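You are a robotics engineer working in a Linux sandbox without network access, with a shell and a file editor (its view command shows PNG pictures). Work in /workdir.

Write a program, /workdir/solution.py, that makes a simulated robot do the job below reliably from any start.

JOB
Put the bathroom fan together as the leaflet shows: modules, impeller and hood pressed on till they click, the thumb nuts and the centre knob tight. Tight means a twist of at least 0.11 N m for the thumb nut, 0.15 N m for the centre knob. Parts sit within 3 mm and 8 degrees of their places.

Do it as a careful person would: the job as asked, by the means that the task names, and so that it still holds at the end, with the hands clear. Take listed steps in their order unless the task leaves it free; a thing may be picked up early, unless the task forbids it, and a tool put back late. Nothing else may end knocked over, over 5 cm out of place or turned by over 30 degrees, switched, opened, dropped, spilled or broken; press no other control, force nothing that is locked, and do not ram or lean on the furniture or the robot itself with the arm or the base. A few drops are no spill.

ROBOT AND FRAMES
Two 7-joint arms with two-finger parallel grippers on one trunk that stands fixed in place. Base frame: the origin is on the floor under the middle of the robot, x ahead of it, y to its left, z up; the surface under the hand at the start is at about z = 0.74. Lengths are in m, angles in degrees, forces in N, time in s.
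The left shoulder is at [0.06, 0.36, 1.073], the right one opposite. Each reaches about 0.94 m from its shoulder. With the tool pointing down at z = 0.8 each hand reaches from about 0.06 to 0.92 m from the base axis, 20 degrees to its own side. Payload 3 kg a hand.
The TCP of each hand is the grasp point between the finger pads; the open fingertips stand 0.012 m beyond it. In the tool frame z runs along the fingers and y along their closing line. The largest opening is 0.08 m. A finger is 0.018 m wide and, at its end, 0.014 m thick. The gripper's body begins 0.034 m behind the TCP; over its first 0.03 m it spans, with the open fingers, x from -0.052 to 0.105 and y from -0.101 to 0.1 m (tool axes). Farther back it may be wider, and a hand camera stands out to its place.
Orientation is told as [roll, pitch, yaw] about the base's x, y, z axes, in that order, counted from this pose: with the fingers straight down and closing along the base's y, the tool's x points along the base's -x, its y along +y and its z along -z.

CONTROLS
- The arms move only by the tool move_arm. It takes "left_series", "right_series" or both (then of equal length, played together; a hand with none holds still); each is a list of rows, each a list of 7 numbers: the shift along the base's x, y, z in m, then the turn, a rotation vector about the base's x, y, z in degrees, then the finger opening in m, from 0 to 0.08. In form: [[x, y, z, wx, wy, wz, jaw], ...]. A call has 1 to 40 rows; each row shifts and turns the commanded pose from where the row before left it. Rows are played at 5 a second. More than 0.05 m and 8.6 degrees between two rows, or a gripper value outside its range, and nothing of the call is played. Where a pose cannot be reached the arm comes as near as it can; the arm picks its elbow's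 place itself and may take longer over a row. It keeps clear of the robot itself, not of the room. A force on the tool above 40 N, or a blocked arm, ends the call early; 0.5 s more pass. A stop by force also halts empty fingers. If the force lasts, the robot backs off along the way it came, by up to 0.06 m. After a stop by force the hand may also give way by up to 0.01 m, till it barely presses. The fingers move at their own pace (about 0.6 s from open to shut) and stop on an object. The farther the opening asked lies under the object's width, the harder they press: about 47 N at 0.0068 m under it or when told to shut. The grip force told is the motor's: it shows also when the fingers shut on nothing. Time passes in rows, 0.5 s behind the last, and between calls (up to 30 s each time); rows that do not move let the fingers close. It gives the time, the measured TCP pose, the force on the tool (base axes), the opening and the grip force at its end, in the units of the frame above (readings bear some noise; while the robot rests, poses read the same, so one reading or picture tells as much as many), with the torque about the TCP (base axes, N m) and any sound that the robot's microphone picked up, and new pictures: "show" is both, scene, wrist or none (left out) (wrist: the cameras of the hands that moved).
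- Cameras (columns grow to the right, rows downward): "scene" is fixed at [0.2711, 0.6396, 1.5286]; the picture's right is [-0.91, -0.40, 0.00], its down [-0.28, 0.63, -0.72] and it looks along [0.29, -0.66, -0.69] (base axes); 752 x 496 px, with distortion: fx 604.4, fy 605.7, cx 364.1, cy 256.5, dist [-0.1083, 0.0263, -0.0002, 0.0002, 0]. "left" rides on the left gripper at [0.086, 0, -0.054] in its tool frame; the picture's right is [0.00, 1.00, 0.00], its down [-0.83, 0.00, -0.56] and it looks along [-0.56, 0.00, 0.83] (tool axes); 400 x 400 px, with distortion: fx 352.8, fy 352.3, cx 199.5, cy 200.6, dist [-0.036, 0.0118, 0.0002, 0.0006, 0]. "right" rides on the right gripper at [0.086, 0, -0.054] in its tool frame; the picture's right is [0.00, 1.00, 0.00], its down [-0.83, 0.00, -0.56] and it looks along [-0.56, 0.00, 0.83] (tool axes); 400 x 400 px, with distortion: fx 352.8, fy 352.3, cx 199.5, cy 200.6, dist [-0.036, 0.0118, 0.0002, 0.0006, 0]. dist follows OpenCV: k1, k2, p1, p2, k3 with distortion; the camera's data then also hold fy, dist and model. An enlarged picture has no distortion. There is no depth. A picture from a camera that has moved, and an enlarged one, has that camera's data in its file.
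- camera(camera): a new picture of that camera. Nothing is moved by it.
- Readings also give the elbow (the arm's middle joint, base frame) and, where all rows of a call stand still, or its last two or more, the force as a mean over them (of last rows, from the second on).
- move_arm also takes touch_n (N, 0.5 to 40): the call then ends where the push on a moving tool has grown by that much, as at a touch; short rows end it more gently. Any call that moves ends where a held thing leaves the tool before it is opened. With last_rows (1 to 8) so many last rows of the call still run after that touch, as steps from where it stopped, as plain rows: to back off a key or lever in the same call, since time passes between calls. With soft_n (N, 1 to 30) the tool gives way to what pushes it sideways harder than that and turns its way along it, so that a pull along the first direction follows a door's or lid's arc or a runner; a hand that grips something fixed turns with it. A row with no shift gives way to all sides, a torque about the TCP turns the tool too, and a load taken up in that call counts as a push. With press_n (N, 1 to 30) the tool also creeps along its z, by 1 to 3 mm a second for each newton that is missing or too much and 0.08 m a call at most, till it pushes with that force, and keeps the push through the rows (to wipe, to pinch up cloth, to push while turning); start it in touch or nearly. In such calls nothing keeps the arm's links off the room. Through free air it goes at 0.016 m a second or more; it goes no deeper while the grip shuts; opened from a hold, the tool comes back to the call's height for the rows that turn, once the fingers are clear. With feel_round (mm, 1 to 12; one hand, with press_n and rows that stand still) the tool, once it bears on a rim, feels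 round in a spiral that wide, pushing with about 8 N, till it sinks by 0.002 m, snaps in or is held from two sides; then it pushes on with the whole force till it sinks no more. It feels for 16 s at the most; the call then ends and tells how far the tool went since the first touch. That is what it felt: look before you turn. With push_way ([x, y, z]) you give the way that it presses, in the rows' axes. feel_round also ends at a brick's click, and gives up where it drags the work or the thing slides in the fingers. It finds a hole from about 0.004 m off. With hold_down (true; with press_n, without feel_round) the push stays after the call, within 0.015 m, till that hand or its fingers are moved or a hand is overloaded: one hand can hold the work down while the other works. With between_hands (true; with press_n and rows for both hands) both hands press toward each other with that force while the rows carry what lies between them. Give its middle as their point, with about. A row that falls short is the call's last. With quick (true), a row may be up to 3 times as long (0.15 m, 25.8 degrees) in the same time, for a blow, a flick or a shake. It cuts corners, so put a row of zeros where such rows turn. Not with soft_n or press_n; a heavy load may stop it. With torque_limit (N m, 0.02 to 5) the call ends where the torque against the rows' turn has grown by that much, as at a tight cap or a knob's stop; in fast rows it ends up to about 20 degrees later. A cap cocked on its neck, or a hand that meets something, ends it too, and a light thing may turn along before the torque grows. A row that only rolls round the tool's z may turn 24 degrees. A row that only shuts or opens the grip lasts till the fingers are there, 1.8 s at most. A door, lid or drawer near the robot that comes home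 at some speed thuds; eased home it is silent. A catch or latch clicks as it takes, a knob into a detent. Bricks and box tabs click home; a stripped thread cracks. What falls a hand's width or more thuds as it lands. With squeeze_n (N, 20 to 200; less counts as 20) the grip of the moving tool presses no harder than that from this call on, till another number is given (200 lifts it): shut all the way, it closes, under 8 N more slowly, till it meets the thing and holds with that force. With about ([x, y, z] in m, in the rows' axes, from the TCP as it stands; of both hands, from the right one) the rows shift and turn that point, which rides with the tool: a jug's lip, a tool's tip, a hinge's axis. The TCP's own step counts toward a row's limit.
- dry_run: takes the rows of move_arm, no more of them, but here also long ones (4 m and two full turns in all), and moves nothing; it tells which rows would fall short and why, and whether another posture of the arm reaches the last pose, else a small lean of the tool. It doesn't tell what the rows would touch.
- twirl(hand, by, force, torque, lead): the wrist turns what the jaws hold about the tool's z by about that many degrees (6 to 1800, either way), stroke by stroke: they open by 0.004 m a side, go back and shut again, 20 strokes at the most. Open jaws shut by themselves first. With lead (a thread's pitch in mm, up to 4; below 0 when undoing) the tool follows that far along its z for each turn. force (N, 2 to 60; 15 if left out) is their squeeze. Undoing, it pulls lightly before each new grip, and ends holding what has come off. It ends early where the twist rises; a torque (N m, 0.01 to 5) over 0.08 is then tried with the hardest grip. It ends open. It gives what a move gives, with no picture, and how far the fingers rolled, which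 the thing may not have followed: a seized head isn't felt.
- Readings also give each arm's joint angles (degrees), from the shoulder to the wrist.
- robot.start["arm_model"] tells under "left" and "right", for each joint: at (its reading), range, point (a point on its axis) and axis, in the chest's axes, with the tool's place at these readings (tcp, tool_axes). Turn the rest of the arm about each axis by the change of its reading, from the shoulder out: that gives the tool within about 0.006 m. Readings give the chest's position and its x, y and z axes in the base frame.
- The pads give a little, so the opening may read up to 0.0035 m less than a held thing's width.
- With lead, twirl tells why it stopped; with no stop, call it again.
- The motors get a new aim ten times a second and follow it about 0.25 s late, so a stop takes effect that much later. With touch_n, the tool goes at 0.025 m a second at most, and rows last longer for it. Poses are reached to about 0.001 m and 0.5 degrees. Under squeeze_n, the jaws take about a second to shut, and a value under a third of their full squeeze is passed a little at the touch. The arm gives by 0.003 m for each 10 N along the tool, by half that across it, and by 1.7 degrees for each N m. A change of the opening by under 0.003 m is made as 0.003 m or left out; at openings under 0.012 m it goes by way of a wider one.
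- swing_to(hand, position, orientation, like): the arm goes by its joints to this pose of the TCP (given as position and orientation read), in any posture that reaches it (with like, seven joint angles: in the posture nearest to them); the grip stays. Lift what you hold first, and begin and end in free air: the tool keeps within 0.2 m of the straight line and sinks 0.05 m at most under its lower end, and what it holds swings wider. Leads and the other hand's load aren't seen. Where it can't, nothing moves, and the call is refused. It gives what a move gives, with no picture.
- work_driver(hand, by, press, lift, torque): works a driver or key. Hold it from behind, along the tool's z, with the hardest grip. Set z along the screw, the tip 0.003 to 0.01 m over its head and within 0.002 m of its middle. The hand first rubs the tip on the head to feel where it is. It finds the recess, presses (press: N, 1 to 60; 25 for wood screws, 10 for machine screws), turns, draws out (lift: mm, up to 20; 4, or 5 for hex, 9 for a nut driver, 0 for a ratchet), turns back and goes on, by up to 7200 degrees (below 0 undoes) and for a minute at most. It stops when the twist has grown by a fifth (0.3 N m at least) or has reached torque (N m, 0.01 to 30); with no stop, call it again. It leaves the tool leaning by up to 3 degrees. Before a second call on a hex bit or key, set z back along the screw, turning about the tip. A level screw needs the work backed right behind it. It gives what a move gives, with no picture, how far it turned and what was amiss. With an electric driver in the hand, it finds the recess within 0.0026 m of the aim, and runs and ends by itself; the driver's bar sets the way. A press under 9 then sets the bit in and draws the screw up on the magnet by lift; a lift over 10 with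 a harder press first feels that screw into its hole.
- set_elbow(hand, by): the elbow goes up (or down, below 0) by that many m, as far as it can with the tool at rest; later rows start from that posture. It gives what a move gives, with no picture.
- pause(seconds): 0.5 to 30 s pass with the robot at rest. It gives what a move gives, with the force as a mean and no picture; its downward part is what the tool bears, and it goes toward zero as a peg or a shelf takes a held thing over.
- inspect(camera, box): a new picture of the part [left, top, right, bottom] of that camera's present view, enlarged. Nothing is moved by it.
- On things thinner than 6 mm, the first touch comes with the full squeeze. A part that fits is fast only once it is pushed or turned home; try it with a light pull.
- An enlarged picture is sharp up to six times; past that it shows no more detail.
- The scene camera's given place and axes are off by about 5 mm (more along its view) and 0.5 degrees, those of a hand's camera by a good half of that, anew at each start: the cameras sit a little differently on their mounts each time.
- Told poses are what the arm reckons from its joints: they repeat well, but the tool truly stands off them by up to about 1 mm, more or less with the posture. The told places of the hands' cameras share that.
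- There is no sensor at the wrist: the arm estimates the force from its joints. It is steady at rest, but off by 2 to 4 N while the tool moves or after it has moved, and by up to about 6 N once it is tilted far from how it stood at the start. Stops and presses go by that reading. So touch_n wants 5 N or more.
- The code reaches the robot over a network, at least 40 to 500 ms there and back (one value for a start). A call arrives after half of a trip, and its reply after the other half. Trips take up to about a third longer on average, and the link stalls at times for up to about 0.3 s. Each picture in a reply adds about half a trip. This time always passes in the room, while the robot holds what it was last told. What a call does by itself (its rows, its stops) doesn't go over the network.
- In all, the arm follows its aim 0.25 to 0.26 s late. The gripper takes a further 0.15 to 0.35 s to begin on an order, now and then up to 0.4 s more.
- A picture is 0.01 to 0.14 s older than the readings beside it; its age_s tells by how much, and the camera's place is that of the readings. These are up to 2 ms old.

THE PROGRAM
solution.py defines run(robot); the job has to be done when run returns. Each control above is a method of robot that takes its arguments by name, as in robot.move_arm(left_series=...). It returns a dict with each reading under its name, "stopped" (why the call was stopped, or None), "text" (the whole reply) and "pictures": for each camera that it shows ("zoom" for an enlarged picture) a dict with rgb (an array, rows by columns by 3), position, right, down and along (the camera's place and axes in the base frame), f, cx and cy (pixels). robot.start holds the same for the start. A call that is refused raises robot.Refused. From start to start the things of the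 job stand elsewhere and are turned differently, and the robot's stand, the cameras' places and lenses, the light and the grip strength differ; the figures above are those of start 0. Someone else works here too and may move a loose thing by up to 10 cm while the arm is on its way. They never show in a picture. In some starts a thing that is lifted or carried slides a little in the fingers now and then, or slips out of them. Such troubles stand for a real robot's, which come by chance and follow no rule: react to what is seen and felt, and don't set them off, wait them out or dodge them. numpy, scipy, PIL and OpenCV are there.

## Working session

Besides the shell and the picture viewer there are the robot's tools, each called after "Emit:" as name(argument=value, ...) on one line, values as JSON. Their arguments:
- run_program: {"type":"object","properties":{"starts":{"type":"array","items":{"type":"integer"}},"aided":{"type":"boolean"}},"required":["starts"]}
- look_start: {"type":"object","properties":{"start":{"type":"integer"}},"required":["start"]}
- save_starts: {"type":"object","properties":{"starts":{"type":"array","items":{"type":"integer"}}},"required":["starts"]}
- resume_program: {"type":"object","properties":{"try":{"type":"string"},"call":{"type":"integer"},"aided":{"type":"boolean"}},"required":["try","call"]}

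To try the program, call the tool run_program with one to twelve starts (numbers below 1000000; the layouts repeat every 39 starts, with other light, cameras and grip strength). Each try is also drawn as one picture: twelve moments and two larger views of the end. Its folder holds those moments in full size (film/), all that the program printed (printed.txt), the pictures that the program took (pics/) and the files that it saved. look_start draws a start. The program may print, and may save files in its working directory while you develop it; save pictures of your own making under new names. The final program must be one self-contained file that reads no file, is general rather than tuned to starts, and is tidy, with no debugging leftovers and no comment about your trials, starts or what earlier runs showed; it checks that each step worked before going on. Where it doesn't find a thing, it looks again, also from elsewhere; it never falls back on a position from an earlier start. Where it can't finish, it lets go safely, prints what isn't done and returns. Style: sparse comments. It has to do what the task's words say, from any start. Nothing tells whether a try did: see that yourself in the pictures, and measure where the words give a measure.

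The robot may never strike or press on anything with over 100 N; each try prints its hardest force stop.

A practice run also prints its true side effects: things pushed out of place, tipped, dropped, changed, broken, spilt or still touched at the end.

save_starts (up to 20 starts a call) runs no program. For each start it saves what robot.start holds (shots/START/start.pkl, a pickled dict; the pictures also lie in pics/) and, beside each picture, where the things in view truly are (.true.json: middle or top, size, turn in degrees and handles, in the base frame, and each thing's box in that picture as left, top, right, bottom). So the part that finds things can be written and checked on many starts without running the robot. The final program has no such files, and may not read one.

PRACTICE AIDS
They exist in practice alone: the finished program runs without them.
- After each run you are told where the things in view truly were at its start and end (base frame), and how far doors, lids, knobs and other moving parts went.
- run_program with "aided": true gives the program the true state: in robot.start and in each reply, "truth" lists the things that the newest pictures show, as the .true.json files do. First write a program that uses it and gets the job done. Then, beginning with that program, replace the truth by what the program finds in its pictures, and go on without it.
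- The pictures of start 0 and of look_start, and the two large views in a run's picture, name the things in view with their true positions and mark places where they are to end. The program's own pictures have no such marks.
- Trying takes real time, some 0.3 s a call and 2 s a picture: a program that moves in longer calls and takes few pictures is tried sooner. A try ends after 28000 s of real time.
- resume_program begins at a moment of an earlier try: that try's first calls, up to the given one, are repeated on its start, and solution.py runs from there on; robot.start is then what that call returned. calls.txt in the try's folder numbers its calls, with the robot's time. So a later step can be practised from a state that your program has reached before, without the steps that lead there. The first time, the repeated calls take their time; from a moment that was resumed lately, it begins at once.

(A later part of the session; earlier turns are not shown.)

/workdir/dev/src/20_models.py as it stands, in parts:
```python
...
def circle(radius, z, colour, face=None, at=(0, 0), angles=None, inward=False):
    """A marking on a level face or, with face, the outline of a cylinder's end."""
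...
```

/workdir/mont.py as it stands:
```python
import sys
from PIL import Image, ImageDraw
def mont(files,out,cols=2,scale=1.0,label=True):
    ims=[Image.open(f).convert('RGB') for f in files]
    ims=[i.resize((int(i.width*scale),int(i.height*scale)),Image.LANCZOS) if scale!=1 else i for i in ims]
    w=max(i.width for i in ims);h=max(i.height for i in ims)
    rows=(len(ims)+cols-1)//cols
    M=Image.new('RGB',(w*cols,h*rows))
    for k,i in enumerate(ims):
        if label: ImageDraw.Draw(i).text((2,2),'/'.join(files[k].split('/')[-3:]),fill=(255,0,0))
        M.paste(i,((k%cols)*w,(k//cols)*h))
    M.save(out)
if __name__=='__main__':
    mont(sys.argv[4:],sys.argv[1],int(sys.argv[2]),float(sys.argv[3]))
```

```bash
cd /workdir; cat dev/src/30_vision.py dev/src/40_arm.py
```

```text
# ---------------------------------------------------------------- measuring in pictures

Fit = namedtuple("Fit", "pose support seen")


class View:
    """An undistorted picture and its camera. Blind areas are convex outlines of things in front."""

    def __init__(self, picture, mount):
        u, _, v = np.linalg.svd(np.array([picture[k] for k in ("right", "down", "along")], float).T)
        self.told = shift(*(np.array(picture["position"]) * 1000 - TABLE))
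        self.told[:3, :3] = u @ v
        self.pose = self.told @ mount
        self.f, self.centre = picture["f"], np.array([picture["cx"], picture["cy"]])
        self.rgb = picture["rgb"]
        self.image = cv2.GaussianBlur(self.rgb.astype(np.float32), (0, 0), 0.8)
        self.size = np.array(self.rgb.shape[1::-1])
        self.blind = np.zeros(self.rgb.shape[:2], np.uint8)

    def project(self, points):
        local = (points - self.pose[:3, 3]) @ self.pose[:3, :3]
        return local[..., :2] / np.maximum(local[..., 2:], 1.0) * self.f + self.centre

    def ground(self, pixels, z=0.0):
        plane = (np.asarray(pixels, float) - self.centre) / self.f
        rays = np.concatenate([plane, np.ones(plane.shape[:-1] + (1,))], -1) @ self.pose[:3, :3].T
        return self.pose[:3, 3] + rays * ((z - self.pose[2, 3]) / rays[..., 2:])

    def scale(self, point):
        return self.f / norm(point - self.pose[:3, 3])

    def cover(self, corners, mask=None):
        mask = self.blind if mask is None else mask
        hull = cv2.convexHull(np.clip(self.project(corners), -9000, 9000).round().astype(np.int32))
        cv2.fillConvexPoly(mask, hull, 1)
        return mask

    def shows(self, pixels):
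        inside = np.all((pixels > 3) & (pixels < self.size - 4), -1)
        u, v = np.moveaxis(np.clip(pixels, 0, self.size - 1).astype(int), -1, 0)
        return inside & (self.blind[v, u] == 0)

    def sample(self, pixels, image=None):
        pixels = pixels.astype(np.float32)
        return cv2.remap(self.image if image is None else image, pixels[..., 0], pixels[..., 1], cv2.INTER_LINEAR,
                         borderMode=cv2.BORDER_REPLICATE)


def visible(view, edges, pose):
    """The model's samples that face the camera, with their pixels and outward normals there."""
    points = place(pose, edges[:, 0])
    tangent, out, face, other = np.moveaxis(edges[:, 1:5] @ pose[:3, :3].T, 1, 0)
    sight = points - view.pose[:3, 3]
    sight /= norm(sight, axis=1, keepdims=True)
    a, b = np.sum(sight * face, 1), np.sum(sight * other, 1)
    marking = np.all(face == other, 1)
    pixels = view.project(points)
    keep = np.where(marking, a < -0.1, a * b < 0) & view.shows(pixels)
    along = view.project(points + 0.1 * tangent) - pixels
    normals = along[:, ::-1] * (1, -1) / (norm(along, axis=1, keepdims=True) + 1e-9)
    normals *= np.sign(np.sum(normals * (view.project(points + 0.1 * out) - pixels), 1))[:, None]
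    return edges[keep], pixels[keep], normals[keep]


def contrast(step, colours):
    """Strength of a colour step (samples x trials x rgb) in the sense that each sample expects."""
    signed = np.einsum("nsk,nk->ns", step, colours)
    return np.where(colours.any(1)[:, None], signed, norm(step, axis=2) / 2)


def match(view, edges, pose, window):
    """Looks across each visible sample for its edge. Gives model points, pixels found, normals, count."""
    edges, pixels, normals = visible(view, edges, pose)
    if not len(edges):
        return np.zeros((0, 3)), np.zeros((0, 2)), np.zeros((0, 2)), 0
    steps = np.arange(-window - 1, window + 1.01, 0.5)
    track = pixels[:, None] + normals[:, None] * steps[:, None]
    aside = normals[:, None, ::-1] * (1.5, -1.5)
    profile = (view.sample(track - aside) + view.sample(track) + view.sample(track + aside)) / 3
    strength = contrast(profile[:, :-2] - profile[:, 2:], edges[:, 5])
    best = np.argmax(strength[:, 1:-1], 1) + 1
    a, b, c = (strength[np.arange(len(best)), best + k] for k in (-1, 0, 1))
    offset = steps[best + 1] + 0.25 * np.clip((a - c) / np.minimum(a - 2 * b + c, -1e-6), -2, 2)
    good = (b > 2.0) & (b >= a) & (b >= c)
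    return edges[good, 0], (pixels + normals * offset[:, None])[good], normals[good], len(edges)


def nudge(step):
    return shift(*step[:3]) @ turn(*step[3:])


def adjust(misses, start, spread, width):
    """Robust Gauss-Newton on misses(x), with x held near zero by its expected spread."""
    x, free = start.copy(), np.flatnonzero(spread)
    for _ in range(3):
        miss = misses(x)
        slope = np.stack([(misses(x + 0.01 * np.eye(len(x))[k]) - miss) / 0.01 for k in free], 1)
        weight = 0.3 / (1 + (miss / width) ** 2) / width ** 2
        prior = 1 / spread[free] ** 2
        x[free] -= np.linalg.solve(slope.T @ (slope * weight[:, None]) + np.diag(prior),
                                   slope.T @ (weight * miss) + prior * x[free])
    return x


def fit(views, edges, pose, spread, reach=2.0, frame=None):
    """Refines a pose that is within reach mm. spread: how far it may shift and turn in frame's axes."""
    frame = shift(*pose[:3, 3]) if frame is None else frame
    spread, x, rest = np.array(spread, float), np.zeros(6), inv(frame) @ pose

    def moved(x):
        return frame @ nudge(x) @ rest

    def misses(x):
        at = moved(x)
        return np.concatenate([np.sum((view.project(place(at, points)) - pixels) * normals, 1)
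                               for view, (points, pixels, normals, _) in zip(views, found)])

    scale = max(view.scale(pose[:3, 3]) for view in views)
    for window in np.geomspace(max(3.0, reach * scale), 2.5, 5):
        found = [match(view, edges, moved(x), window) for view in views]
        x = adjust(misses, x, spread, max(0.6, window / 4))
    seen = sum(count for *_, count in found)
    return Fit(moved(x), np.sum(np.abs(misses(x)) < max(1.0, 0.2 * scale)) / max(seen, 1), seen)


def snap(view, edges, poses, reach):
    """The best of some poses, each tried at level shifts of up to reach mm."""
    scale = view.scale(poses[0][:3, 3])
    blur = max(1.0, reach * scale / 14)
    image = cv2.GaussianBlur(view.image, (0, 0), blur * 0.7)
    grid = np.arange(-reach, reach + 0.01, blur / scale)
    offsets = np.stack(np.meshgrid(grid, grid, [0.0]), -1).reshape(-1, 3)
    best = (-np.inf, poses[0])
    for pose in poses:
        shown, _, normals = visible(view, edges, pose)
        if len(shown) < 8:
            continue
        shown, normals = shown[::1 + len(shown) // 120], normals[::1 + len(shown) // 120, None]
        pixels = view.project(place(pose, shown[:, 0])[:, None] + offsets)
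        step = view.sample(pixels - normals * blur, image) - view.sample(pixels + normals * blur, image)
        score = np.tanh(contrast(step, shown[:, 5]) / 20).mean(0)
        if score.max() > best[0]:
            best = (score.max(), shift(*offsets[score.argmax()]) @ pose)
    return best[1]


def calibrate(views, edges, pose, mount):
    """The camera's true seat on its mount, from several views of one thing that stands on the table."""
    spread = np.array([3, 3, 3, 0.3, 0.3, 0.3] + [9, 9, 0, 0, 0, 9] + [0.25, 0.25, 0.25] * len(views), float)
    x = np.concatenate([mount[:3, 3], rotvec(mount), np.zeros(len(spread) - 6)])
    own = [fit([view], edges, pose, (5, 5, 5, 0.5, 0.5, 2), 3.0).pose for view in views]
    found = [match(view, edges, at, 2.5) for view, at in zip(views, own)]

    def misses(x):
        rows = []
        for view, (points, pixels, normals, _), error in zip(views, found, x[12:].reshape(-1, 3)):
            view.pose = shift(*error) @ view.told @ nudge(x[:6])
            rows.append(np.sum((view.project(place(pose @ nudge(x[6:12]), points)) - pixels) * normals, 1))
        return np.concatenate(rows)

    for width in (8.0, 2.0, 0.6):
        x = adjust(misses, x, spread, width)
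    return nudge(x[:6]), pose @ nudge(x[6:12]), np.median(np.abs(misses(x)))


# ---------------------------------------------------------------- one arm and its camera

CAMERA = np.array([[0, -0.828, -0.5607, 86], [1, 0, 0, 0], [0, -0.5607, 0.828, -54], [0, 0, 0, 1]])


class Arm:
    def __init__(self, robot, side):
        self.robot, self.side = robot, side
        self.sign = 1 if side == "left" else -1
        self.shoulder = np.array([60, 360 * self.sign, 333.0])
        self.lens = (robot.start["pictures"].get(side) or robot.camera(camera=side)["pictures"][side])
        self.mount = np.eye(4)
        self.jaw = 80.0
        self.heard = ""
        self.take(robot.start)
        self.aim = self.pose

    def take(self, reply):
        self.reply = reply
        self.pose = shift(*(np.array(reply[self.side + "_position"]) * 1000 - TABLE))
        self.pose[:3, :3] = Rotation.from_euler("xyz", reply[self.side + "_orientation"], degrees=True).as_matrix()
        self.pose = self.pose @ DOWN
        self.gap = reply[self.side + "_finger_gap"] * 1000
        self.force = np.array(reply[self.side + "_wrist_force"])
        self.note = " ".join(row for row in reply["text"].split("\n")
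                             if not row.startswith(("left_", "right_", "chest", "clock")) and "allow a turn" not in row)
        self.heard += self.note
        return reply

    @property
    def at(self):
        return self.pose[:3, 3]

    def split(self, pose):
        """A pose's yaw, counted so that the wrist never turns through its stop, and the tilt that is left."""
        _, _, z, w = Rotation.from_matrix((pose @ DOWN)[:3, :3]).as_quat()
        middle = heading(pose[:3, 3] - self.shoulder) - 45 * self.sign
        yaw = middle + wrap(2 * np.degrees(np.arctan2(z, w)) - middle)
        return yaw, rotvec(turn(z=-yaw) @ pose @ DOWN)

    def path(self, goals, pace):
        poses = [self.aim]
        for goal in goals:
            start = poses[-1]
            a, b = (np.r_[p[:3, 3], np.hstack(self.split(p))] for p in (start, goal))
            n = int(np.ceil(max(1, norm((b - a)[:3]) / pace, norm((b - a)[3:]) / 8)))
            poses += [flat(*v[:4]) @ turn(*v[4:]) @ DOWN for v in np.linspace(a, b, n + 1)[1:]]
        return poses

    def rows(self, poses):
        return [[*((b - a)[:3, 3] / 1000).tolist(), *rotvec(b @ inv(a)).tolist(), self.jaw / 1000]
                for a, b in zip(poses, poses[1:])]

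    def play(self, poses, **options):
        """Moves through poses. Tells whether the last one was reached without a stop."""
        rows = self.rows(poses)
        for first in range(0, len(rows), 40):
            reply = self.take(self.robot.move_arm(**{self.side + "_series": rows[first:first + 40]}, **options))
            if reply["stopped"] or "out of reach" in reply["text"]:
                self.aim = self.pose
                return False
        self.aim = self.pose if "press_n" in options else poses[-1]
        return True

    def trim(self):
        """In free air the readings scatter about the commanded pose: this takes out the drift."""
        self.aim = shift(*(self.at + self.aim[:3, 3]) / 2) @ turn(*rotvec(self.pose @ inv(self.aim)) / 2) \
            @ shift(*-self.aim[:3, 3]) @ self.aim

    def go(self, *goals, pace=45.0, **options):
        if not self.play(self.path(goals, pace), **options):
            raise Trouble(f"the {self.side} hand was stopped on its way: {self.note}")
        self.trim()

    def feel(self, *goals, pace=45.0, **options):
        return not self.play(self.path(goals, pace), **options)

    def grip(self, opening, **options):
        self.jaw = opening
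        self.play([self.aim] * 2, **options)

    def look(self, point=None, radius=None):
        """A picture, enlarged about a point if one is given."""
        height, width = self.lens["rgb"].shape[:2]
        box = [0, 0, width, height]
        if point is not None:
            local = place(inv(self.pose @ CAMERA @ self.mount), point)
            half = np.clip(self.lens["f"] * radius / local[2], 34, width / 2)
            middle = local[:2] / local[2] * self.lens["f"] + (self.lens["cx"], self.lens["cy"])
            middle = np.clip(middle, half, np.array([width, height]) - half)
            box = np.r_[middle - half, middle + half].round().astype(int).tolist()
        view = View(self.robot.inspect(camera=self.side, box=box)["pictures"]["zoom"], self.mount)
        for side in (1, -1):
            for corners in (block((-10, 10), (-0.6, 15.5), (-7, 13)), block((-11.5, 11.5), (6, 27), (-35, -5))):
                view.cover(place(self.pose, (corners + Y * self.gap / 2) * (1, side, 1)))
        return view

    def facing(self, point, distance, yaw=0.0, tilt=0.0):
        """The hand pose that has a point in the middle of the picture."""
        pose = tool(0, 0, 0, yaw, tilt)
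        return shift(*(point - place(pose @ CAMERA, Z * distance))) @ pose
```

```bash
cd /workdir; cat dev/build.sh dev/t_common.py dev/t_phys.py dev/off.py
```

```text
#!/bin/bash
# usage: build.sh [extra dev files...]
cd /workdir; cat dev/src/*.py > solution.py; for f in "$@"; do cat dev/$f >> solution.py; done; python3 -m py_compile solution.py

import pickle
np.set_printoptions(suppress=True)
LOG=[]
def truth(robot,name,i=0,r=None):
    t=[t for t in (r or robot.start)['truth'] if name in t['name']][i]
    return flat(*(np.array(t['centre'][:2])*1000),0,t['yaw'])
def fmt(p): return f"{np.round(p[:3,3],2)} yaw {heading(p[:3,0]):.2f} lean {lean(p):.2f}"
def draw(name,view,edges=None,pose=None):
    im=cv2.resize(view.rgb,None,fx=1.5,fy=1.5)
    if edges is not None:
        for u in visible(view,edges,pose)[1]: cv2.circle(im,tuple(((u+.5)*1.5*16-8).astype(int)),18,(255,0,0),-1,cv2.LINE_AA,4)
    cv2.imwrite(f'x_{len(LOG):03d}_{name.replace(" ","")}.png',im[...,::-1]); LOG.append(name)
def say(a,tag=''):
    r=a.reply; extra=[l for l in r['text'].split('\n') if not l.startswith(('left_','right_','chest','clock')) and 'allow a turn' not in l]
    print(tag,a.side[0],r['clock'],np.round(a.at,2),r[a.side+'_orientation'],'F',a.force,'T',r[a.side+'_wrist_torque'],'gap',round(a.gap,1),r[a.side+'_finger_force'],extra)
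def seeit(a,name,pose,rad,spread=(5,5,.5,0,0,3),z=5,reach=5):
    v=a.look(pose[:3,3]+Z*z,rad); E=EDGES[name]
    f=fit([v],E,snap(v,E,[pose],reach),spread); draw(name,v,E,f.pose); print('see',name,fmt(f.pose),round(f.support,2),f.seen); return f.pose
def calib(a,P):
    vs=[]
    for yaw,tilt,d in [(0,0,280),(-60,0,280),(-120,5,260),(20,12,260)]:
        a.go(a.facing(P[:3,3],d,yaw*a.sign,tilt)); vs.append(a.look(P[:3,3],110))
    a.mount,P,m=calibrate(vs,EDGES['back plate'],P,a.mount); print('cal',np.round(a.mount[:3,3],2),np.round(rotvec(a.mount),2),fmt(P),m)
    return P
def up(a,z=150): return shift(0,0,z-a.at[2])@a.pose
def txt(a): return [l[:300] for l in a.reply['text'].split('\n') if not l.startswith(('left_','right_','chest','clock')) and 'allow a turn' not in l]
def pick(a,name,G,z,opening,yaw=0,rad=20,squeeze=20,spread=(5,5,.3,0,0,0),zc=5,reach=5):
    a.go(up(a,170),a.facing(G[:3,3]+Z*zc,max(170,rad*3+60),yaw)); B=seeit(a,name,G,rad,spread,zc,reach)
    a.jaw=opening; a.go(tool(*B[:2,3],z+70,yaw)); a.go(tool(*B[:2,3],z,yaw),pace=20,touch_n=15)
    B=seeit(a,name,B,rad,spread,zc,2)
    a.grip(0,squeeze_n=squeeze); say(a,'grip'); H=inv(a.pose)@B
    a.go(up(a,150),pace=30); return H
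def inhand(a,name,H,rad,spread=(2,2,.3,0,0,0),zc=5):
    B=seeit(a,name,a.pose@H,rad,spread,zc,2); H=inv(a.pose)@B; print('H',fmt(H)); return H
def plate(a,P): return seeit(a,'back plate',P,110,(3,3,.3,.05,.05,2),reach=3)
def hold_for(target,H,yaw):
    g=tool(0,0,0,yaw); return shift(*(target-place(g,H[:3,3])))@g
def roll(a,step,n,dz=0,still=0,**o):
    r=a.take(a.robot.move_arm(**{a.side+'_series':[[0,0,dz/1000,0,0,step,a.jaw/1000]]*n+[[0,0,0,0,0,0,a.jaw/1000]]*still},**o)); a.aim=a.pose
    tr=[(t['name'][-5:],t['yaw']) for t in r.get('truth',[]) if np.hypot(*(np.array(t['centre'][:2])*1000-a.at[:2]))<60]
    print('roll',step,n,r['clock'],np.round(a.at,1),r[a.side+'_orientation'],a.force,r[a.side+'_wrist_torque'],round(a.gap,1),r[a.side+'_finger_force'],[t[:110] for t in txt(a) if 'picture' not in t],tr)
def tr(robot,name,i=0):
    t=[t for t in pickle.loads(TRUTH) if name in t['name']][i]
    return flat(*(np.array(t['centre'][:2])*1000),0,t['yaw'])
def push(a,g,z,touch=8,f=35):
    a.heard=''
    a.feel(shift(0,0,z)@g,touch_n=touch); say(a,'touch')
    for k in (15,25,f):
        a.play([a.aim]*4,press_n=min(k,30)); say(a,f'press{k}')
def shove(a,force,k=0.25):
    """steps down with lateral force nulling"""
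    for i in range(12):
        want=min(force,a.force[2]+10); d=np.array([a.force[0]*.12,a.force[1]*.12,-(want-a.force[2])*.3])
        out=(a.at-a.shoulder)[:2]; d[:2]+=out/norm(out)*d[2]*k
        ok=a.play([a.aim,shift(*d)@a.aim]); print('   shove',np.round(a.at,1),a.force,round(a.gap,1),a.note[:150])
        if not ok or 'heard' in a.note or a.force[2]>force-2: break
import sys,glob,json,pickle,os
import numpy as np, cv2
np.set_printoptions(suppress=True,precision=2,linewidth=200)
for f in sorted(glob.glob('/workdir/dev/src/*.py')): exec(compile(open(f).read(),f,'exec'))
def loadpic(png):
    p=json.load(open(png[:-4]+'.json')); p['rgb']=cv2.imread(png)[...,::-1].copy(); return p
def fmt(p): return f"{np.round(p[:3,3],2)} yaw {heading(p[:3,0]):.2f} lean {lean(p):.2f}"
def overlay(view,edges=None,pose=None,k=2):
    im=cv2.resize(view.rgb,None,fx=k,fy=k,interpolation=cv2.INTER_CUBIC)
    if edges is not None:
        for u in visible(view,edges,pose)[1]: cv2.circle(im,tuple(((u+.5)*k*16-8).astype(int)),18,(255,0,0),-1,cv2.LINE_AA,4)
    return im[...,::-1]
def rectify(view,pose,z,half,px):
    g=np.arange(-half,half,px); P=np.stack(np.meshgrid(g,-g,[z]),-1)[:,:,0]
    return view.sample(view.project(place(pose,P)),view.rgb)
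```

```bash
cd /workdir; cat dev/t6.py; cat dev/t5.py; cat dev/t4.py; cat shots/5/pics/000_scene.true.json | head -60; ls shots/5 shots/5/pics
```

```text
def run(robot):
    L=Arm(robot,'left'); R=Arm(robot,'right'); R.jaw=44
    R.mount=nudge(np.array([-1.45,.16,.09,-.42,-.15,-.17])); P=flat(556.8,-39,0,-100.9)
    def hood():
        R.go(up(R,250),R.facing(P[:3,3]+Z*70,300,0,0)); return seeit(R,'hood',P@shift(z=4),150,(5,5,.5,0,0,3),70,3)
    Hd=hood()
    H=pick(R,'filter mat',tr(robot,'mat'),18,62,0,70,40,zc=8); H=inhand(R,'filter mat',H,70,zc=8)
    g=hold_for(Hd[:3,3]*(1,1,0),H,0); R.go(up(R,170)); R.go(shift(0,0,150)@g); draw('ab',R.look()); R.go(shift(0,0,110)@g,pace=20); draw('ab',R.look()); R.feel(shift(0,0,76)@g,touch_n=6); say(R,'touch'); print(fmt(inv(P)@R.pose@H)); shove(R,12); print(fmt(inv(P)@R.pose@H))
    R.go(shift(0,0,.5)@R.pose); R.grip(60); R.go(up(R,200)); R.go(R.facing(P[:3,3]+Z*100,200,0,25)); draw('side',R.look(P[:3,3]+Z*100,70)); R.go(up(R,220),tool(420,-250,220))
    H=pick(R,'front disc',tr(robot,'disc'),18,54,0,80,40,zc=8); H=inhand(R,'front disc',H,80,zc=8)
    g=hold_for(Hd[:3,3]*(1,1,0),H,0); R.go(up(R,170)); R.go(shift(0,0,150)@g); draw('ab',R.look()); R.go(shift(0,0,130)@g,pace=20); R.feel(shift(0,0,96)@g,touch_n=6); say(R,'touch'); print(fmt(inv(P)@R.pose@H)); shove(R,12); print(fmt(inv(P)@R.pose@H)); draw('in',R.look())
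    R.go(shift(0,0,.5)@R.pose); R.grip(52); R.go(up(R,200)); R.go(R.facing(P[:3,3]+Z*110,160,0,25)); draw('side',R.look(P[:3,3]+Z*115,30)); R.go(up(R,220),tool(470,-450,220))
    H=pick(R,'centre knob',tr(robot,'knob'),16,40,0,25,40,zc=8); H=inhand(R,'centre knob',H,25,zc=8)
    g=hold_for(Hd[:3,3]*(1,1,0),H,0); R.go(up(R,180)); R.go(shift(0,0,160)@g); draw('ab',R.look()); R.go(shift(0,0,131)@g,pace=20); draw('ab',R.look(P[:3,3]+Z*125,30)); R.feel(shift(0,0,112)@g,touch_n=6); say(R,'touch'); print(fmt(inv(P)@R.pose@H)); draw('in',R.look(P[:3,3]+Z*125,30))
    R.grip(34); z=R.at[2]; R.go(tool(*Hd[:2,3],z,200))
    for k in range(6):
        R.jaw=0; R.play([R.aim]*2,squeeze_n=25)
        roll(R,-20,6,dz=-.05,torque_limit=.25,show='wrist');roll(R,-20,6,dz=-.05,torque_limit=.25,show='wrist'); st=R.reply['stopped']
        R.grip(34); R.go(tool(*Hd[:2,3],R.at[2],200)); draw('k',R.look(P[:3,3]+Z*125,30))
        if st: break
    R.go(up(R,200))
def run(robot):
    L=Arm(robot,'left'); L.jaw=29; R=Arm(robot,'right')
    L.mount=nudge(np.array([-0.58,-1.4,-4.14,.09,-.06,-.01])); P=flat(557.5,-38.5,0,-101)
    L.go(up(L,150),tool(500,100,170,0))
    G=tr(robot,'impel')
    L.go(L.facing(G[:3,3]+Z*15,170,0,28)); draw('side',L.look(G[:3,3]+Z*15,55))
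    L.go(L.facing(G[:3,3]+Z*15,230,0,-30)); draw('top',L.look(G[:3,3]+Z*15,55))
    L.go(L.facing(G[:3,3]+Z*15,200,0,0)); B=seeit(L,'impeller',G,30,(5,5,.3,0,0,0),25,6)
    L.jaw=42; L.go(tool(*B[:2,3],50)); L.feel(tool(*B[:2,3],15),touch_n=5); say(L,'touch'); draw('t',L.look()); L.go(shift(0,0,1)@L.aim); B=seeit(L,'impeller',B,30,(5,5,.3,0,0,0),25,2)
    L.grip(0,squeeze_n=200); say(L,'grip'); H=inv(L.pose)@B; L.go(up(L,150),pace=30); H=inhand(L,'impeller',H,30,zc=25); draw('t',L.look())
    L.go(tool(*P[:2,3],150)); P=plate(L,P); M=seeit(L,'motor',P@shift(z=8.7),75,(2,2,.5,.1,.1,1),15,2)
    g=hold_for(M[:3,3]*(1,1,0),H,0); L.go(shift(0,0,70)@g,pace=20); draw('ab',L.look()); L.feel(shift(0,0,40)@g,touch_n=6); say(L,'touch'); print(fmt(inv(P)@L.pose@H)); shove(L,36); print(fmt(inv(P)@L.pose@H)); draw('in',L.look())
    L.go(shift(0,0,1)@L.pose); L.grip(44); L.go(up(L,150)); draw('done',L.look()); L.go(L.facing(P[:3,3]+Z*45,220,0,28)); draw('side',L.look(P[:3,3]+Z*45,70))
    L.go(up(L,250),tool(420,450,330))
    P=calib(R,P)
    G=tr(robot,'hood'); R.go(up(R,250),R.facing(G[:3,3]+Z*70,300,0,0)); B=seeit(R,'hood',G,150,(5,5,.5,0,0,3),70,5); draw('boss',R.look(B[:3,3]+Z*100,40))
    R.jaw=42; R.go(up(R,200),tool(*B[:2,3],160)); R.go(tool(*B[:2,3],96),touch_n=8); R.grip(0,squeeze_n=200); say(R,'grip'); H=inv(R.pose)@B; draw('held',R.look())
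    R.go(up(R,190),pace=20); say(R,'lifted'); draw('held',R.look())
    g=min((P@turn(z=k)@inv(H) for k in (0,90,180,270)),key=lambda g:abs(R.split(g)[0]))
    R.go(shift(0,0,95)@g,pace=30); draw('held',R.look()); R.go(shift(0,0,26)@g,pace=20); draw('held',R.look()); R.feel(shift(0,0,-2)@g,touch_n=6); say(R,'touch'); print(fmt(inv(P)@R.pose@H)); shove(R,36); print(fmt(inv(P)@R.pose@H))
    R.go(shift(0,0,1)@R.pose); R.grip(44); R.go(up(R,200)); R.go(R.facing(P[:3,3]+Z*40,300,0,20)); draw('hood',R.look()); print(R.mount.tolist(),fmt(P))
def run(robot):
    L=Arm(robot,'left'); L.jaw=29
    L.mount=nudge(np.array([-0.58,-1.4,-4.14,.09,-.06,-.01])); P=flat(557.5,-38.5,0,-101)
    L.go(up(L,150),tool(500,100,170,0))
    H=pick(L,'capacitor',tr(robot,'capac'),36,32,0,30,40,zc=17)
    S=place(P,(0,-61,0)); L.go(tool(*S[:2],150),tool(*S[:2],100)); P=plate(L,P); S=place(P,(0,-61,0)); H=inhand(L,'capacitor',H,30,zc=17)
    g=hold_for(S,H,0); L.go(shift(0,0,19)@g,pace=20); draw('ab',L.look(S+Z*15,30)); push(L,g,0); print(fmt(inv(P)@L.pose@H)); draw('in',L.look(S+Z*15,30))
    L.grip(30); L.go(up(L,150))
    for name,off in (('timer module',(0,0)),('humidity module',(0.,1.2))):
        T=tr(robot,name); yaw=heading(T[:3,0])+90; M=T@shift(z=11)@turn(x=90)@shift(z=-18)
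        L.go(L.facing(T[:3,3]+Z*11,190,yaw,10)); v=L.look(T[:3,3]+Z*11,40); f=fit([v],EDGES[name],snap(v,EDGES[name],[M],5),(4,4,.3,0,0,3)); M=f.pose; draw(name,v,EDGES[name],M); print(f.support,fmt(M))
        g=tool(*place(M,(0,7.5,30)),heading(-M[:3,2]),34); L.jaw=50
        L.go(shift(0,0,60)@g); L.go(g,pace=20,touch_n=10); L.grip(0,squeeze_n=30); say(L,'grip'); H=inv(L.pose)@M
        L.go(shift(0,0,70)@L.aim); v=L.look(place(L.pose@H,(0,0,18)),35); f=fit([v],EDGES[name],L.pose@H,(2,2,2,2,2,2)); draw(name,v,EDGES[name],f.pose); print('moved in hand',f.support,fmt(inv(L.pose@H)@f.pose)); H=inv(L.pose)@f.pose
        g=min((flat(530,230,0,k)@inv(H) for k in range(0,360,10)),key=lambda g:abs(L.split(g)[0]+110))
        L.go(shift(0,0,80)@g); say(L,'turned'); L.go(shift(0,0,6)@g); L.feel(shift(0,0,-2)@g,touch_n=5); say(L,'stood'); M=L.pose@H; print(fmt(M))
        L.grip(50); L.go(L.aim@shift(z=-40),shift(0,0,60)@L.aim@shift(z=-40)); M=flat(*M[:2,3],0,heading(M[:3,0]))
        yaw=wrap(heading(M[:3,0])+90+30,180)-30
        H=pick(L,name,M,34,48,yaw,35,60,(4,4,.3,0,0,3),18)
        H=inhand(L,name,H,30,(2,2,.5,1,1,1),18)
        def goal(): return min((P@shift(*SOCKETS[name],0)@shift(*off)@turn(z=k)@inv(H) for k in (0,180)),key=lambda g:abs(L.split(g)[0]+30))
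        L.go(shift(0,0,120)@goal(),shift(0,0,60)@goal()); P=plate(L,P); H=inhand(L,name,H,30,(2,2,.5,1,1,1),18); g=goal(); S=place(P,(*SOCKETS[name],14))
        L.go(shift(0,0,17)@g,pace=20); print('err',L.at-L.aim[:3,3]); draw('ab',L.look(S,30)); push(L,g,0); print(fmt(inv(P)@L.pose@H)); draw('in',L.look(S,30))
        if (L.pose@H)[2,3]>10:
            L.play([L.aim]*2,press_n=30,feel_round=3); say(L,'felt'); print(fmt(inv(P)@L.pose@H))
        L.grip(44); L.go(up(L,150)); P=plate(L,P)
{"time_s": 0.0, "things": [{"name": "fan back plate", "centre": [0.56, -0.05, 0.758], "size": [0.182, 0.182, 0.037], "yaw": -90.0, "tilt": 0, "foot_top_z": [0.74, 0.777], "box": [297, 226, 409, 300]}, {"name": "rubber bush", "centre": [0.381, -0.112, 0.745], "size": [0.016, 0.016, 0.01], "yaw": -74.0, "tilt": 0, "foot_top_z": [0.74, 0.75], "box": [440, 261, 447, 268]}, {"name": "rubber bush", "centre": [0.521, 0.088, 0.745], "size": [0.016, 0.016, 0.01], "yaw": 162.0, "tilt": 0, "foot_top_z": [0.74, 0.75], "box": [339, 302, 347, 311]}, {"name": "rubber bush", "centre": [0.426, 0.202, 0.745], "size": [0.016, 0.016, 0.01], "yaw": -124.0, "tilt": 0, "foot_top_z": [0.74, 0.75], "box": [359, 359, 369, 369]}, {"name": "fan motor", "centre": [0.571, 0.175, 0.769], "size": [0.114, 0.101, 0.058], "yaw": 0.0, "tilt": 0, "foot_top_z": [0.74, 0.798], "box": [280, 300, 336, 345]}, {"name": "capacitor", "centre": [0.378, 0.342, 0.757], "size": [0.02, 0.02, 0.034], "yaw": -104.0, "tilt": 0, "foot_top_z": [0.74, 0.774], "box": [347, 424, 361, 447]}, {"name": "filter mat", "centre": [0.587, -0.564, 0.748], "size": [0.12, 0.12, 0.016], "yaw": 75.0, "tilt": 0, "foot_top_z": [0.74, 0.756], "box": [401, 147, 442, 168]}, {"name": "front disc", "centre": [0.421, -0.252, 0.748], "size": [0.144, 0.144, 0.016],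 "yaw": -172.0, "tilt": 0, "foot_top_z": [0.74, 0.756], "box": [414, 210, 476, 246]}, {"name": "thumb nut", "centre": [0.365, -0.013, 0.746], "size": [0.02, 0.02, 0.012], "yaw": 43.0, "tilt": 0, "foot_top_z": [0.74, 0.752], "box": [431, 290, 442, 301]}, {"name": "thumb nut", "centre": [0.475, 0.216, 0.746], "size": [0.02, 0.02, 0.012], "yaw": -112.0, "tilt": 0, "foot_top_z": [0.74, 0.752], "box": [328, 354, 341, 368]}, {"name": "thumb nut", "centre": [0.634, 0.37, 0.746], "size": [0.02, 0.02, 0.012], "yaw": -122.0, "tilt": 0, "foot_top_z": [0.74, 0.752], "box": [197, 389, 211, 403]}, {"name": "impeller", "centre": [0.548, 0.361, 0.753], "size": [0.094, 0.096, 0.026], "yaw": -91.0, "tilt": 0, "foot_top_z": [0.74, 0.766], "box": [221, 383, 283, 439]}, {"name": "timer module", "centre": [0.437, 0.137, 0.751], "size": [0.036, 0.022, 0.036], "yaw": 107.0, "tilt": 90, "foot_top_z": [0.74, 0.762], "box": [361, 322, 384, 345]}, {"name": "humidity module", "centre": [0.646, 0.27, 0.751], "size": [0.036, 0.022, 0.036], "yaw": 11.0, "tilt": 90, "foot_top_z": [0.74, 0.762], "box": [221, 337, 248, 360]}, {"name": "fan hood", "centre": [0.623, -0.287, 0.801], "size": [0.178, 0.178, 0.122], "yaw": -80.0, "tilt": 0, "foot_top_z": [0.74, 0.862], "box": [326, 155, 414, 226]}, {"name": "centre knob", "centre": [0.476, -0.457, 0.749], "size": [0.026, 0.026, 0.018], "yaw": 53.0, "tilt": 0, "foot_top_z": [0.74, 0.757], "box": [443, 176, 453, 185]}]}shots/5:
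pics
start.pkl

shots/5/pics:
000_left.json
000_left.png
000_left.true.json
000_right.json
000_right.png
000_right.true.json
000_scene.json
000_scene.png
000_scene.true.json
```

```bash
cd /workdir; python3 mont.py tmp/m_all.png 4 0.62 $(for i in 0 1 2 3 4 5 6 7 8 9 10 11; do echo shots/$i/pics/000_scene.png; done); ls runs/023_start5 runs/023_start5/pics | head -80
```

```text
runs/023_start5:
calls.txt
film
film.png
pics
printed.txt
solution.py
x_000_hood.png
x_001_filtermat.png
x_002_filtermat.png
x_003_filtermat.png
x_004_ab.png
x_005_ab.png
x_006_side.png
x_007_frontdisc.png
x_008_frontdisc.png
x_009_frontdisc.png
x_010_ab.png
x_011_in.png
x_012_side.png
x_013_centreknob.png
x_014_centreknob.png
x_015_centreknob.png
x_016_ab.png
x_017_ab.png
x_018_in.png
x_019_k.png
x_020_k.png
x_021_k.png
x_022_k.png
x_023_k.png
x_024_k.png

runs/023_start5/pics:
209_zoom.json
209_zoom.png
210_left.json
210_left.png
211_right.json
211_right.png
213_zoom.json
213_zoom.png
215_zoom.json
215_zoom.png
218_zoom.json
218_zoom.png
222_zoom.json
222_zoom.png
225_zoom.json
225_zoom.png
227_zoom.json
227_zoom.png
235_zoom.json
235_zoom.png
238_zoom.json
238_zoom.png
242_zoom.json
242_zoom.png
245_zoom.json
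245_zoom.png
248_zoom.json
248_zoom.png
255_zoom.json
255_zoom.png
261_zoom.json
261_zoom.png
264_zoom.json
264_zoom.png
267_zoom.json
267_zoom.png
270_zoom.json
270_zoom.png
273_zoom.json
273_zoom.png
275_zoom.json
275_zoom.png
277_zoom.json
277_zoom.png
282_right.json
282_right.png
```

View /workdir/tmp/m_all.png

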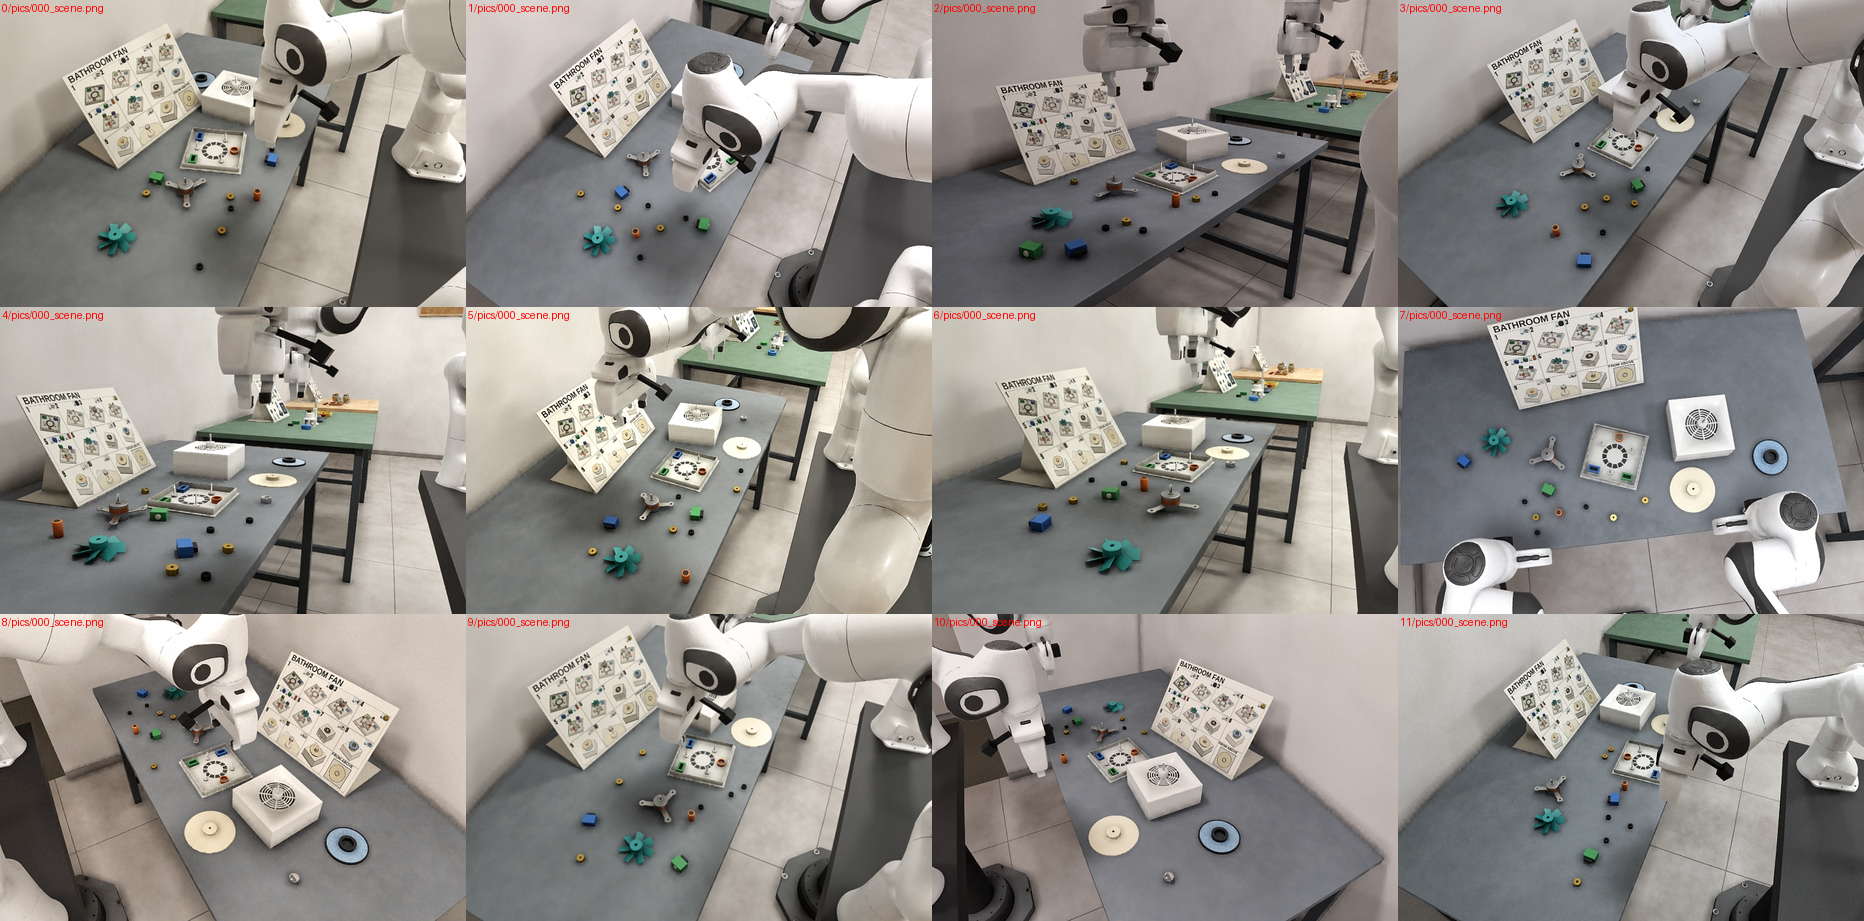

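```bash
cd /workdir; python3 mont.py tmp/m.png 4 0.4 runs/023_start5/x_000* runs/023_start5/x_00[1-9]* runs/023_start5/x_01[0-5]*; cat runs/023_start5/printed.txt | cut -c1-250 | head -40
```

```text
see hood [553.9  -39.86   4.28] yaw -100.86 lean 0.00 0.73 74
see filter mat [ 586.81 -564.25    0.28] yaw 75.00 lean 0.00 0.96 127
see filter mat [ 586.72 -564.16    0.78] yaw 75.00 lean 0.00 0.86 79
grip r 365.7 [ 586.9 -564.3   18.1] [0.0, 0.1, -0.1] F [-0.7 -0.9  1.4] T [0.21, 0.11, 0.04] gap 45.7 37.5 []
see filter mat [ 586.73 -564.8   133.23] yaw 75.10 lean 0.10 0.89 70
H [ 0.31 -0.9  17.47] yaw 104.90 lean 179.90
touch r 375.2 [554.  -38.8 118. ] [0.0, 0.1, -0.1] F [ 1.1 -1.1  0.4] T [0.06, 0.39, 0.05] gap 45.7 37.0 ["stopped in row 1 (right hand): the force on the tool changed by as much as was asked; the commanded pose now lies on the row's line, as far alo
[  1.28  -2.95 100.53] yaw 175.90 lean 0.00
   shove [554.1 -38.6 117.9] [ 1.4 -1.1  5.9] 45.7 
   shove [554.1 -38.6 117.8] [-1.3 -0.5 10.4] 45.7 
[  1.04  -2.74 100.33] yaw 175.90 lean 0.50
see front disc [ 420.59 -251.98   -0.05] yaw -172.00 lean 0.00 0.94 96
see front disc [ 419.97 -252.88    0.32] yaw -172.00 lean 0.00 1.0 57
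grip r 391.1 [ 420.6 -251.4   18.2] [-0.1, 0.0, -0.1] F [-0.4 -1.2  1.3] T [0.19, -0.06, 0.04] gap 38.9 37.5 []
see front disc [ 419.29 -252.92  132.75] yaw -172.10 lean 0.30 1.0 57
H [ 0.91 -0.59 17.85] yaw -8.10 lean 179.90
touch r 399.4 [554.7 -38.3 144.4] [0.0, 0.1, 0.3] F [-1.3 -0.9 -0.3] T [0.24, -0.03, 0.07] gap 38.9 37.6 ["stopped in row 1 (right hand): the force on the tool changed by as much as was asked; the commanded pose now lies on the row's line, as far alo
[  0.47  -3.   126.55] yaw -70.70 lean 0.14
   shove [554.6 -38.3 144.4] [-0.3 -0.7  5.6] 38.9 
   shove [554.5 -38.3 144.4] [ 1.1 -0.4  9.9] 38.9 
   shove [554.5 -38.3 144.4] [ 0.8 -0.5  9.9] 38.9 
   shove [554.4 -38.4 144.4] [-0.1  0.7 12. ] 38.9 
[  0.51  -3.2  126.54] yaw -70.70 lean 0.45
see centre knob [ 474.26 -457.26   -0.21] yaw 53.00 lean 0.00 0.62 60
see centre knob [ 474.41 -457.21   -0.59] yaw 53.00 lean 0.00 0.53 60
grip r 417.8 [ 474.1 -457.7   16. ] [0.2, 0.2, 0.0] F [-0.7 -1.1  1.7] T [0.16, 0.09, 0.07] gap 24.8 37.0 []
see centre knob [ 475.53 -458.77  132.68] yaw 53.00 lean 0.10 0.89 37
H [-2.08  0.64 16.42] yaw 127.00 lean 179.72
touch r 425.8 [555.2 -39.8 154.3] [-0.1, -0.6, -0.1] F [-0.2  0.9  4.9] T [0.29, 0.08, 0.02] gap 24.7 35.4 ["stopped in row 1 (right hand): the force on the tool changed by as much as was asked; the commanded pose now lies on the row's line, as far a
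[  0.06   0.68 137.9 ] yaw 153.80 lean 0.85
roll -20 6 437.5 [554.5 -39.9 153.5] [0.1, -0.2, 79.6] [-0.3 -0.2  0.5] [0.02, 0.08, 0.09] 0.0 37.3 [] [('plate', -101.0), ('motor', 19.0), ('r mat', 76.0), ('eller', -91.0), (' hood', -101.0)]
roll -20 6 439.3 [554.5 -39.9 152.8] [-0.1, 0.3, -40.2] [ 0.7  0.  -0.3] [0.19, 0.2, 0.02] 0.0 37.2 [] [('plate', -101.0), ('motor', 19.0), ('r mat', 76.0), ('eller', -91.0), (' hood', -101.0)]
roll -20 6 451.5 [554.4 -39.5 152.3] [0.2, -0.5, 80.1] [ 1.3 -0.8  0.5] [0.23, 0.28, 0.05] 0.0 28.6 [] [('plate', -101.0), ('motor', 19.0), ('r mat', 76.0), ('eller', -91.0), (' hood', -101.0)]
roll -20 6 454.1 [554.6 -39.5 151. ] [0.4, -0.2, -39.9] [-0.6 -1.8  0.9] [0.32, 0.15, -0.01] 0.0 27.9 [] [('plate', -101.0), ('motor', 19.0), ('r mat', 76.0), ('eller', -91.0), (' hood', -101.0)]
roll -20 6 466.0 [555.4 -40.4 151. ] [0.0, -0.2, 79.9] [-0.7 -0.9 -0.9] [0.27, 0.12, -0.01] 0.0 28.6 [] [('plate', -101.0), ('motor', 19.0), ('r mat', 76.0), ('eller', -91.0), (' hood', -101.0)]
roll -20 6 468.2 [554.7 -40.2 150.4] [-0.2, -0.1, -40.0] [ 0.1 -1.6 -1.4] [0.25, 0.12, 0.02] 0.0 28.4 [] [('plate', -101.0), ('motor', 19.0), ('r mat', 76.0), ('eller', -91.0), (' hood', -101.0)]
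roll -20 6 480.6 [554.5 -39.5 149.3] [0.1, -0.2, 80.4] [-0.9  0.   0. ] [0.09, 0.09, 0.06] 0.0 24.8 [] [('plate', -101.0), ('motor', 19.0), ('r mat', 76.0), ('eller', -91.0), (' hood', -101.0)]
roll -20 6 482.5 [554.7 -39.3 148.6] [0.2, -0.1, -40.0] [-0.3 -1.4  1.2] [0.23, 0.12, 0.15] 0.0 25.0 [] [('plate', -101.0), ('motor', 19.0), ('r mat', 76.0), ('eller', -91.0), (' hood', -101.0)]
roll -20 6 494.8 [555.  -40.  148.3] [-0.1, 0.1, 80.2] [-0.8 -1.8  1.7] [0.12, -0.02, 0.06] 0.0 29.2 [] [('plate', -101.0), ('motor', 19.0), ('r mat', 76.0), ('eller', -91.0), (' hood', -101.0)]
roll -20 6 497.0 [554.9 -39.5 147.8] [-0.1, 0.0, -39.8] [-0.8 -1.3 -0.2] [0.28, -0.05, 0.1] 0.0 28.8 [] [('plate', -101.0), ('motor', 19.0), ('r mat', 76.0), ('eller', -91.0), (' hood', -101.0)]
```

View /workdir/tmp/m.png

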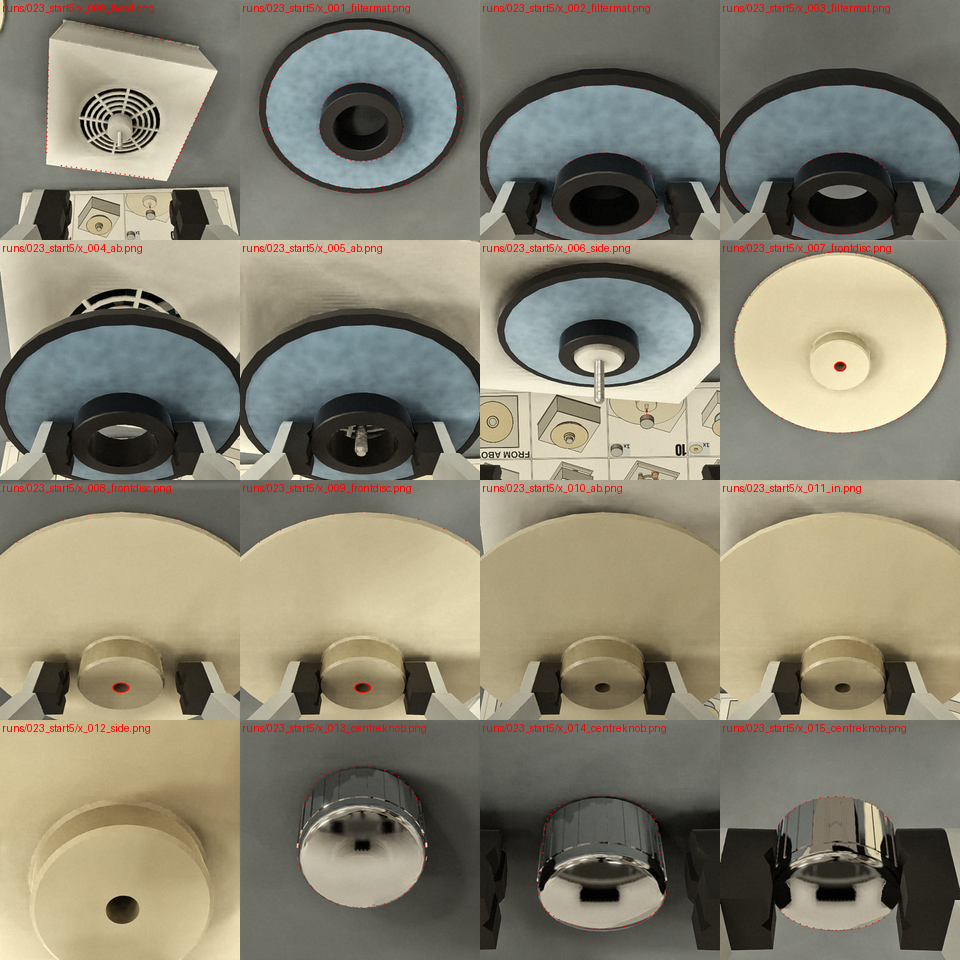

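```bash
cd /workdir; cat > tmp/maps.py <<'EOF'
import pickle,numpy as np,cv2,sys
T=pickle.load(open('truth.pkl','rb'))
print({t['name'] for t in T[0]})
ims=[]
for s in range(39):
    k=0.24
    im=np.full((int(900*k),int(1700*k),3),255,np.uint8)
    def px(p): return (int((850-p[1])*k),int((1150-p[0])*k))
    for sg in(1,-1): cv2.circle(im,px((60,360*sg)),int(785*k),(200,200,255) if sg>0 else (200,255,200),1)
    for t in T[s]:
        c=np.array(t['centre'])*1000; sz=np.array(t['size'])*1000; a=np.radians(t['yaw'])
        col={'rubber bush':(0,0,0),'thumb nut':(0,180,220),'capacitor':(0,100,255),'timer module':(0,180,0),'humidity module':(255,0,0),'impeller':(160,160,0),'filter mat':(255,180,100),'front disc':(120,200,220),'centre knob':(128,128,128),'fan motor':(40,60,150),'fan hood':(200,0,200),'fan back plate':(0,0,255)}.get(t['name'],(90,90,90))
        R=np.array([[np.cos(a),-np.sin(a)],[np.sin(a),np.cos(a)]])
        if t['name'] in('fan hood','fan back plate') or 'leaf' in t['name'] or 'module' in t['name']:
            pts=np.array([px(c[:2]+R@(sz[:2]/2*q)) for q in((1,1),(1,-1),(-1,-1),(-1,1))]); cv2.polylines(im,[pts],True,col,1)
        else: cv2.circle(im,px(c),max(2,int(sz[0]/2*k)),col,-1 if sz[0]<30 else 1)
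    cv2.putText(im,str(s),(5,15),0,.5,(0,0,0)); cv2.rectangle(im,(0,0),(im.shape[1]-1,im.shape[0]-1),(0,0,0))
    ims.append(im)
ims.append(ims[0]*0)
cv2.imwrite('tmp/maps.png',np.vstack([np.hstack(ims[i:i+5]) for i in range(0,40,5)]))
EOF
python3 tmp/maps.py
```

```text
{'front disc', 'capacitor', 'fan motor', 'rubber bush', 'filter mat', 'impeller', 'centre knob', 'thumb nut', 'humidity module', 'fan hood', 'timer module', 'fan back plate'}
```

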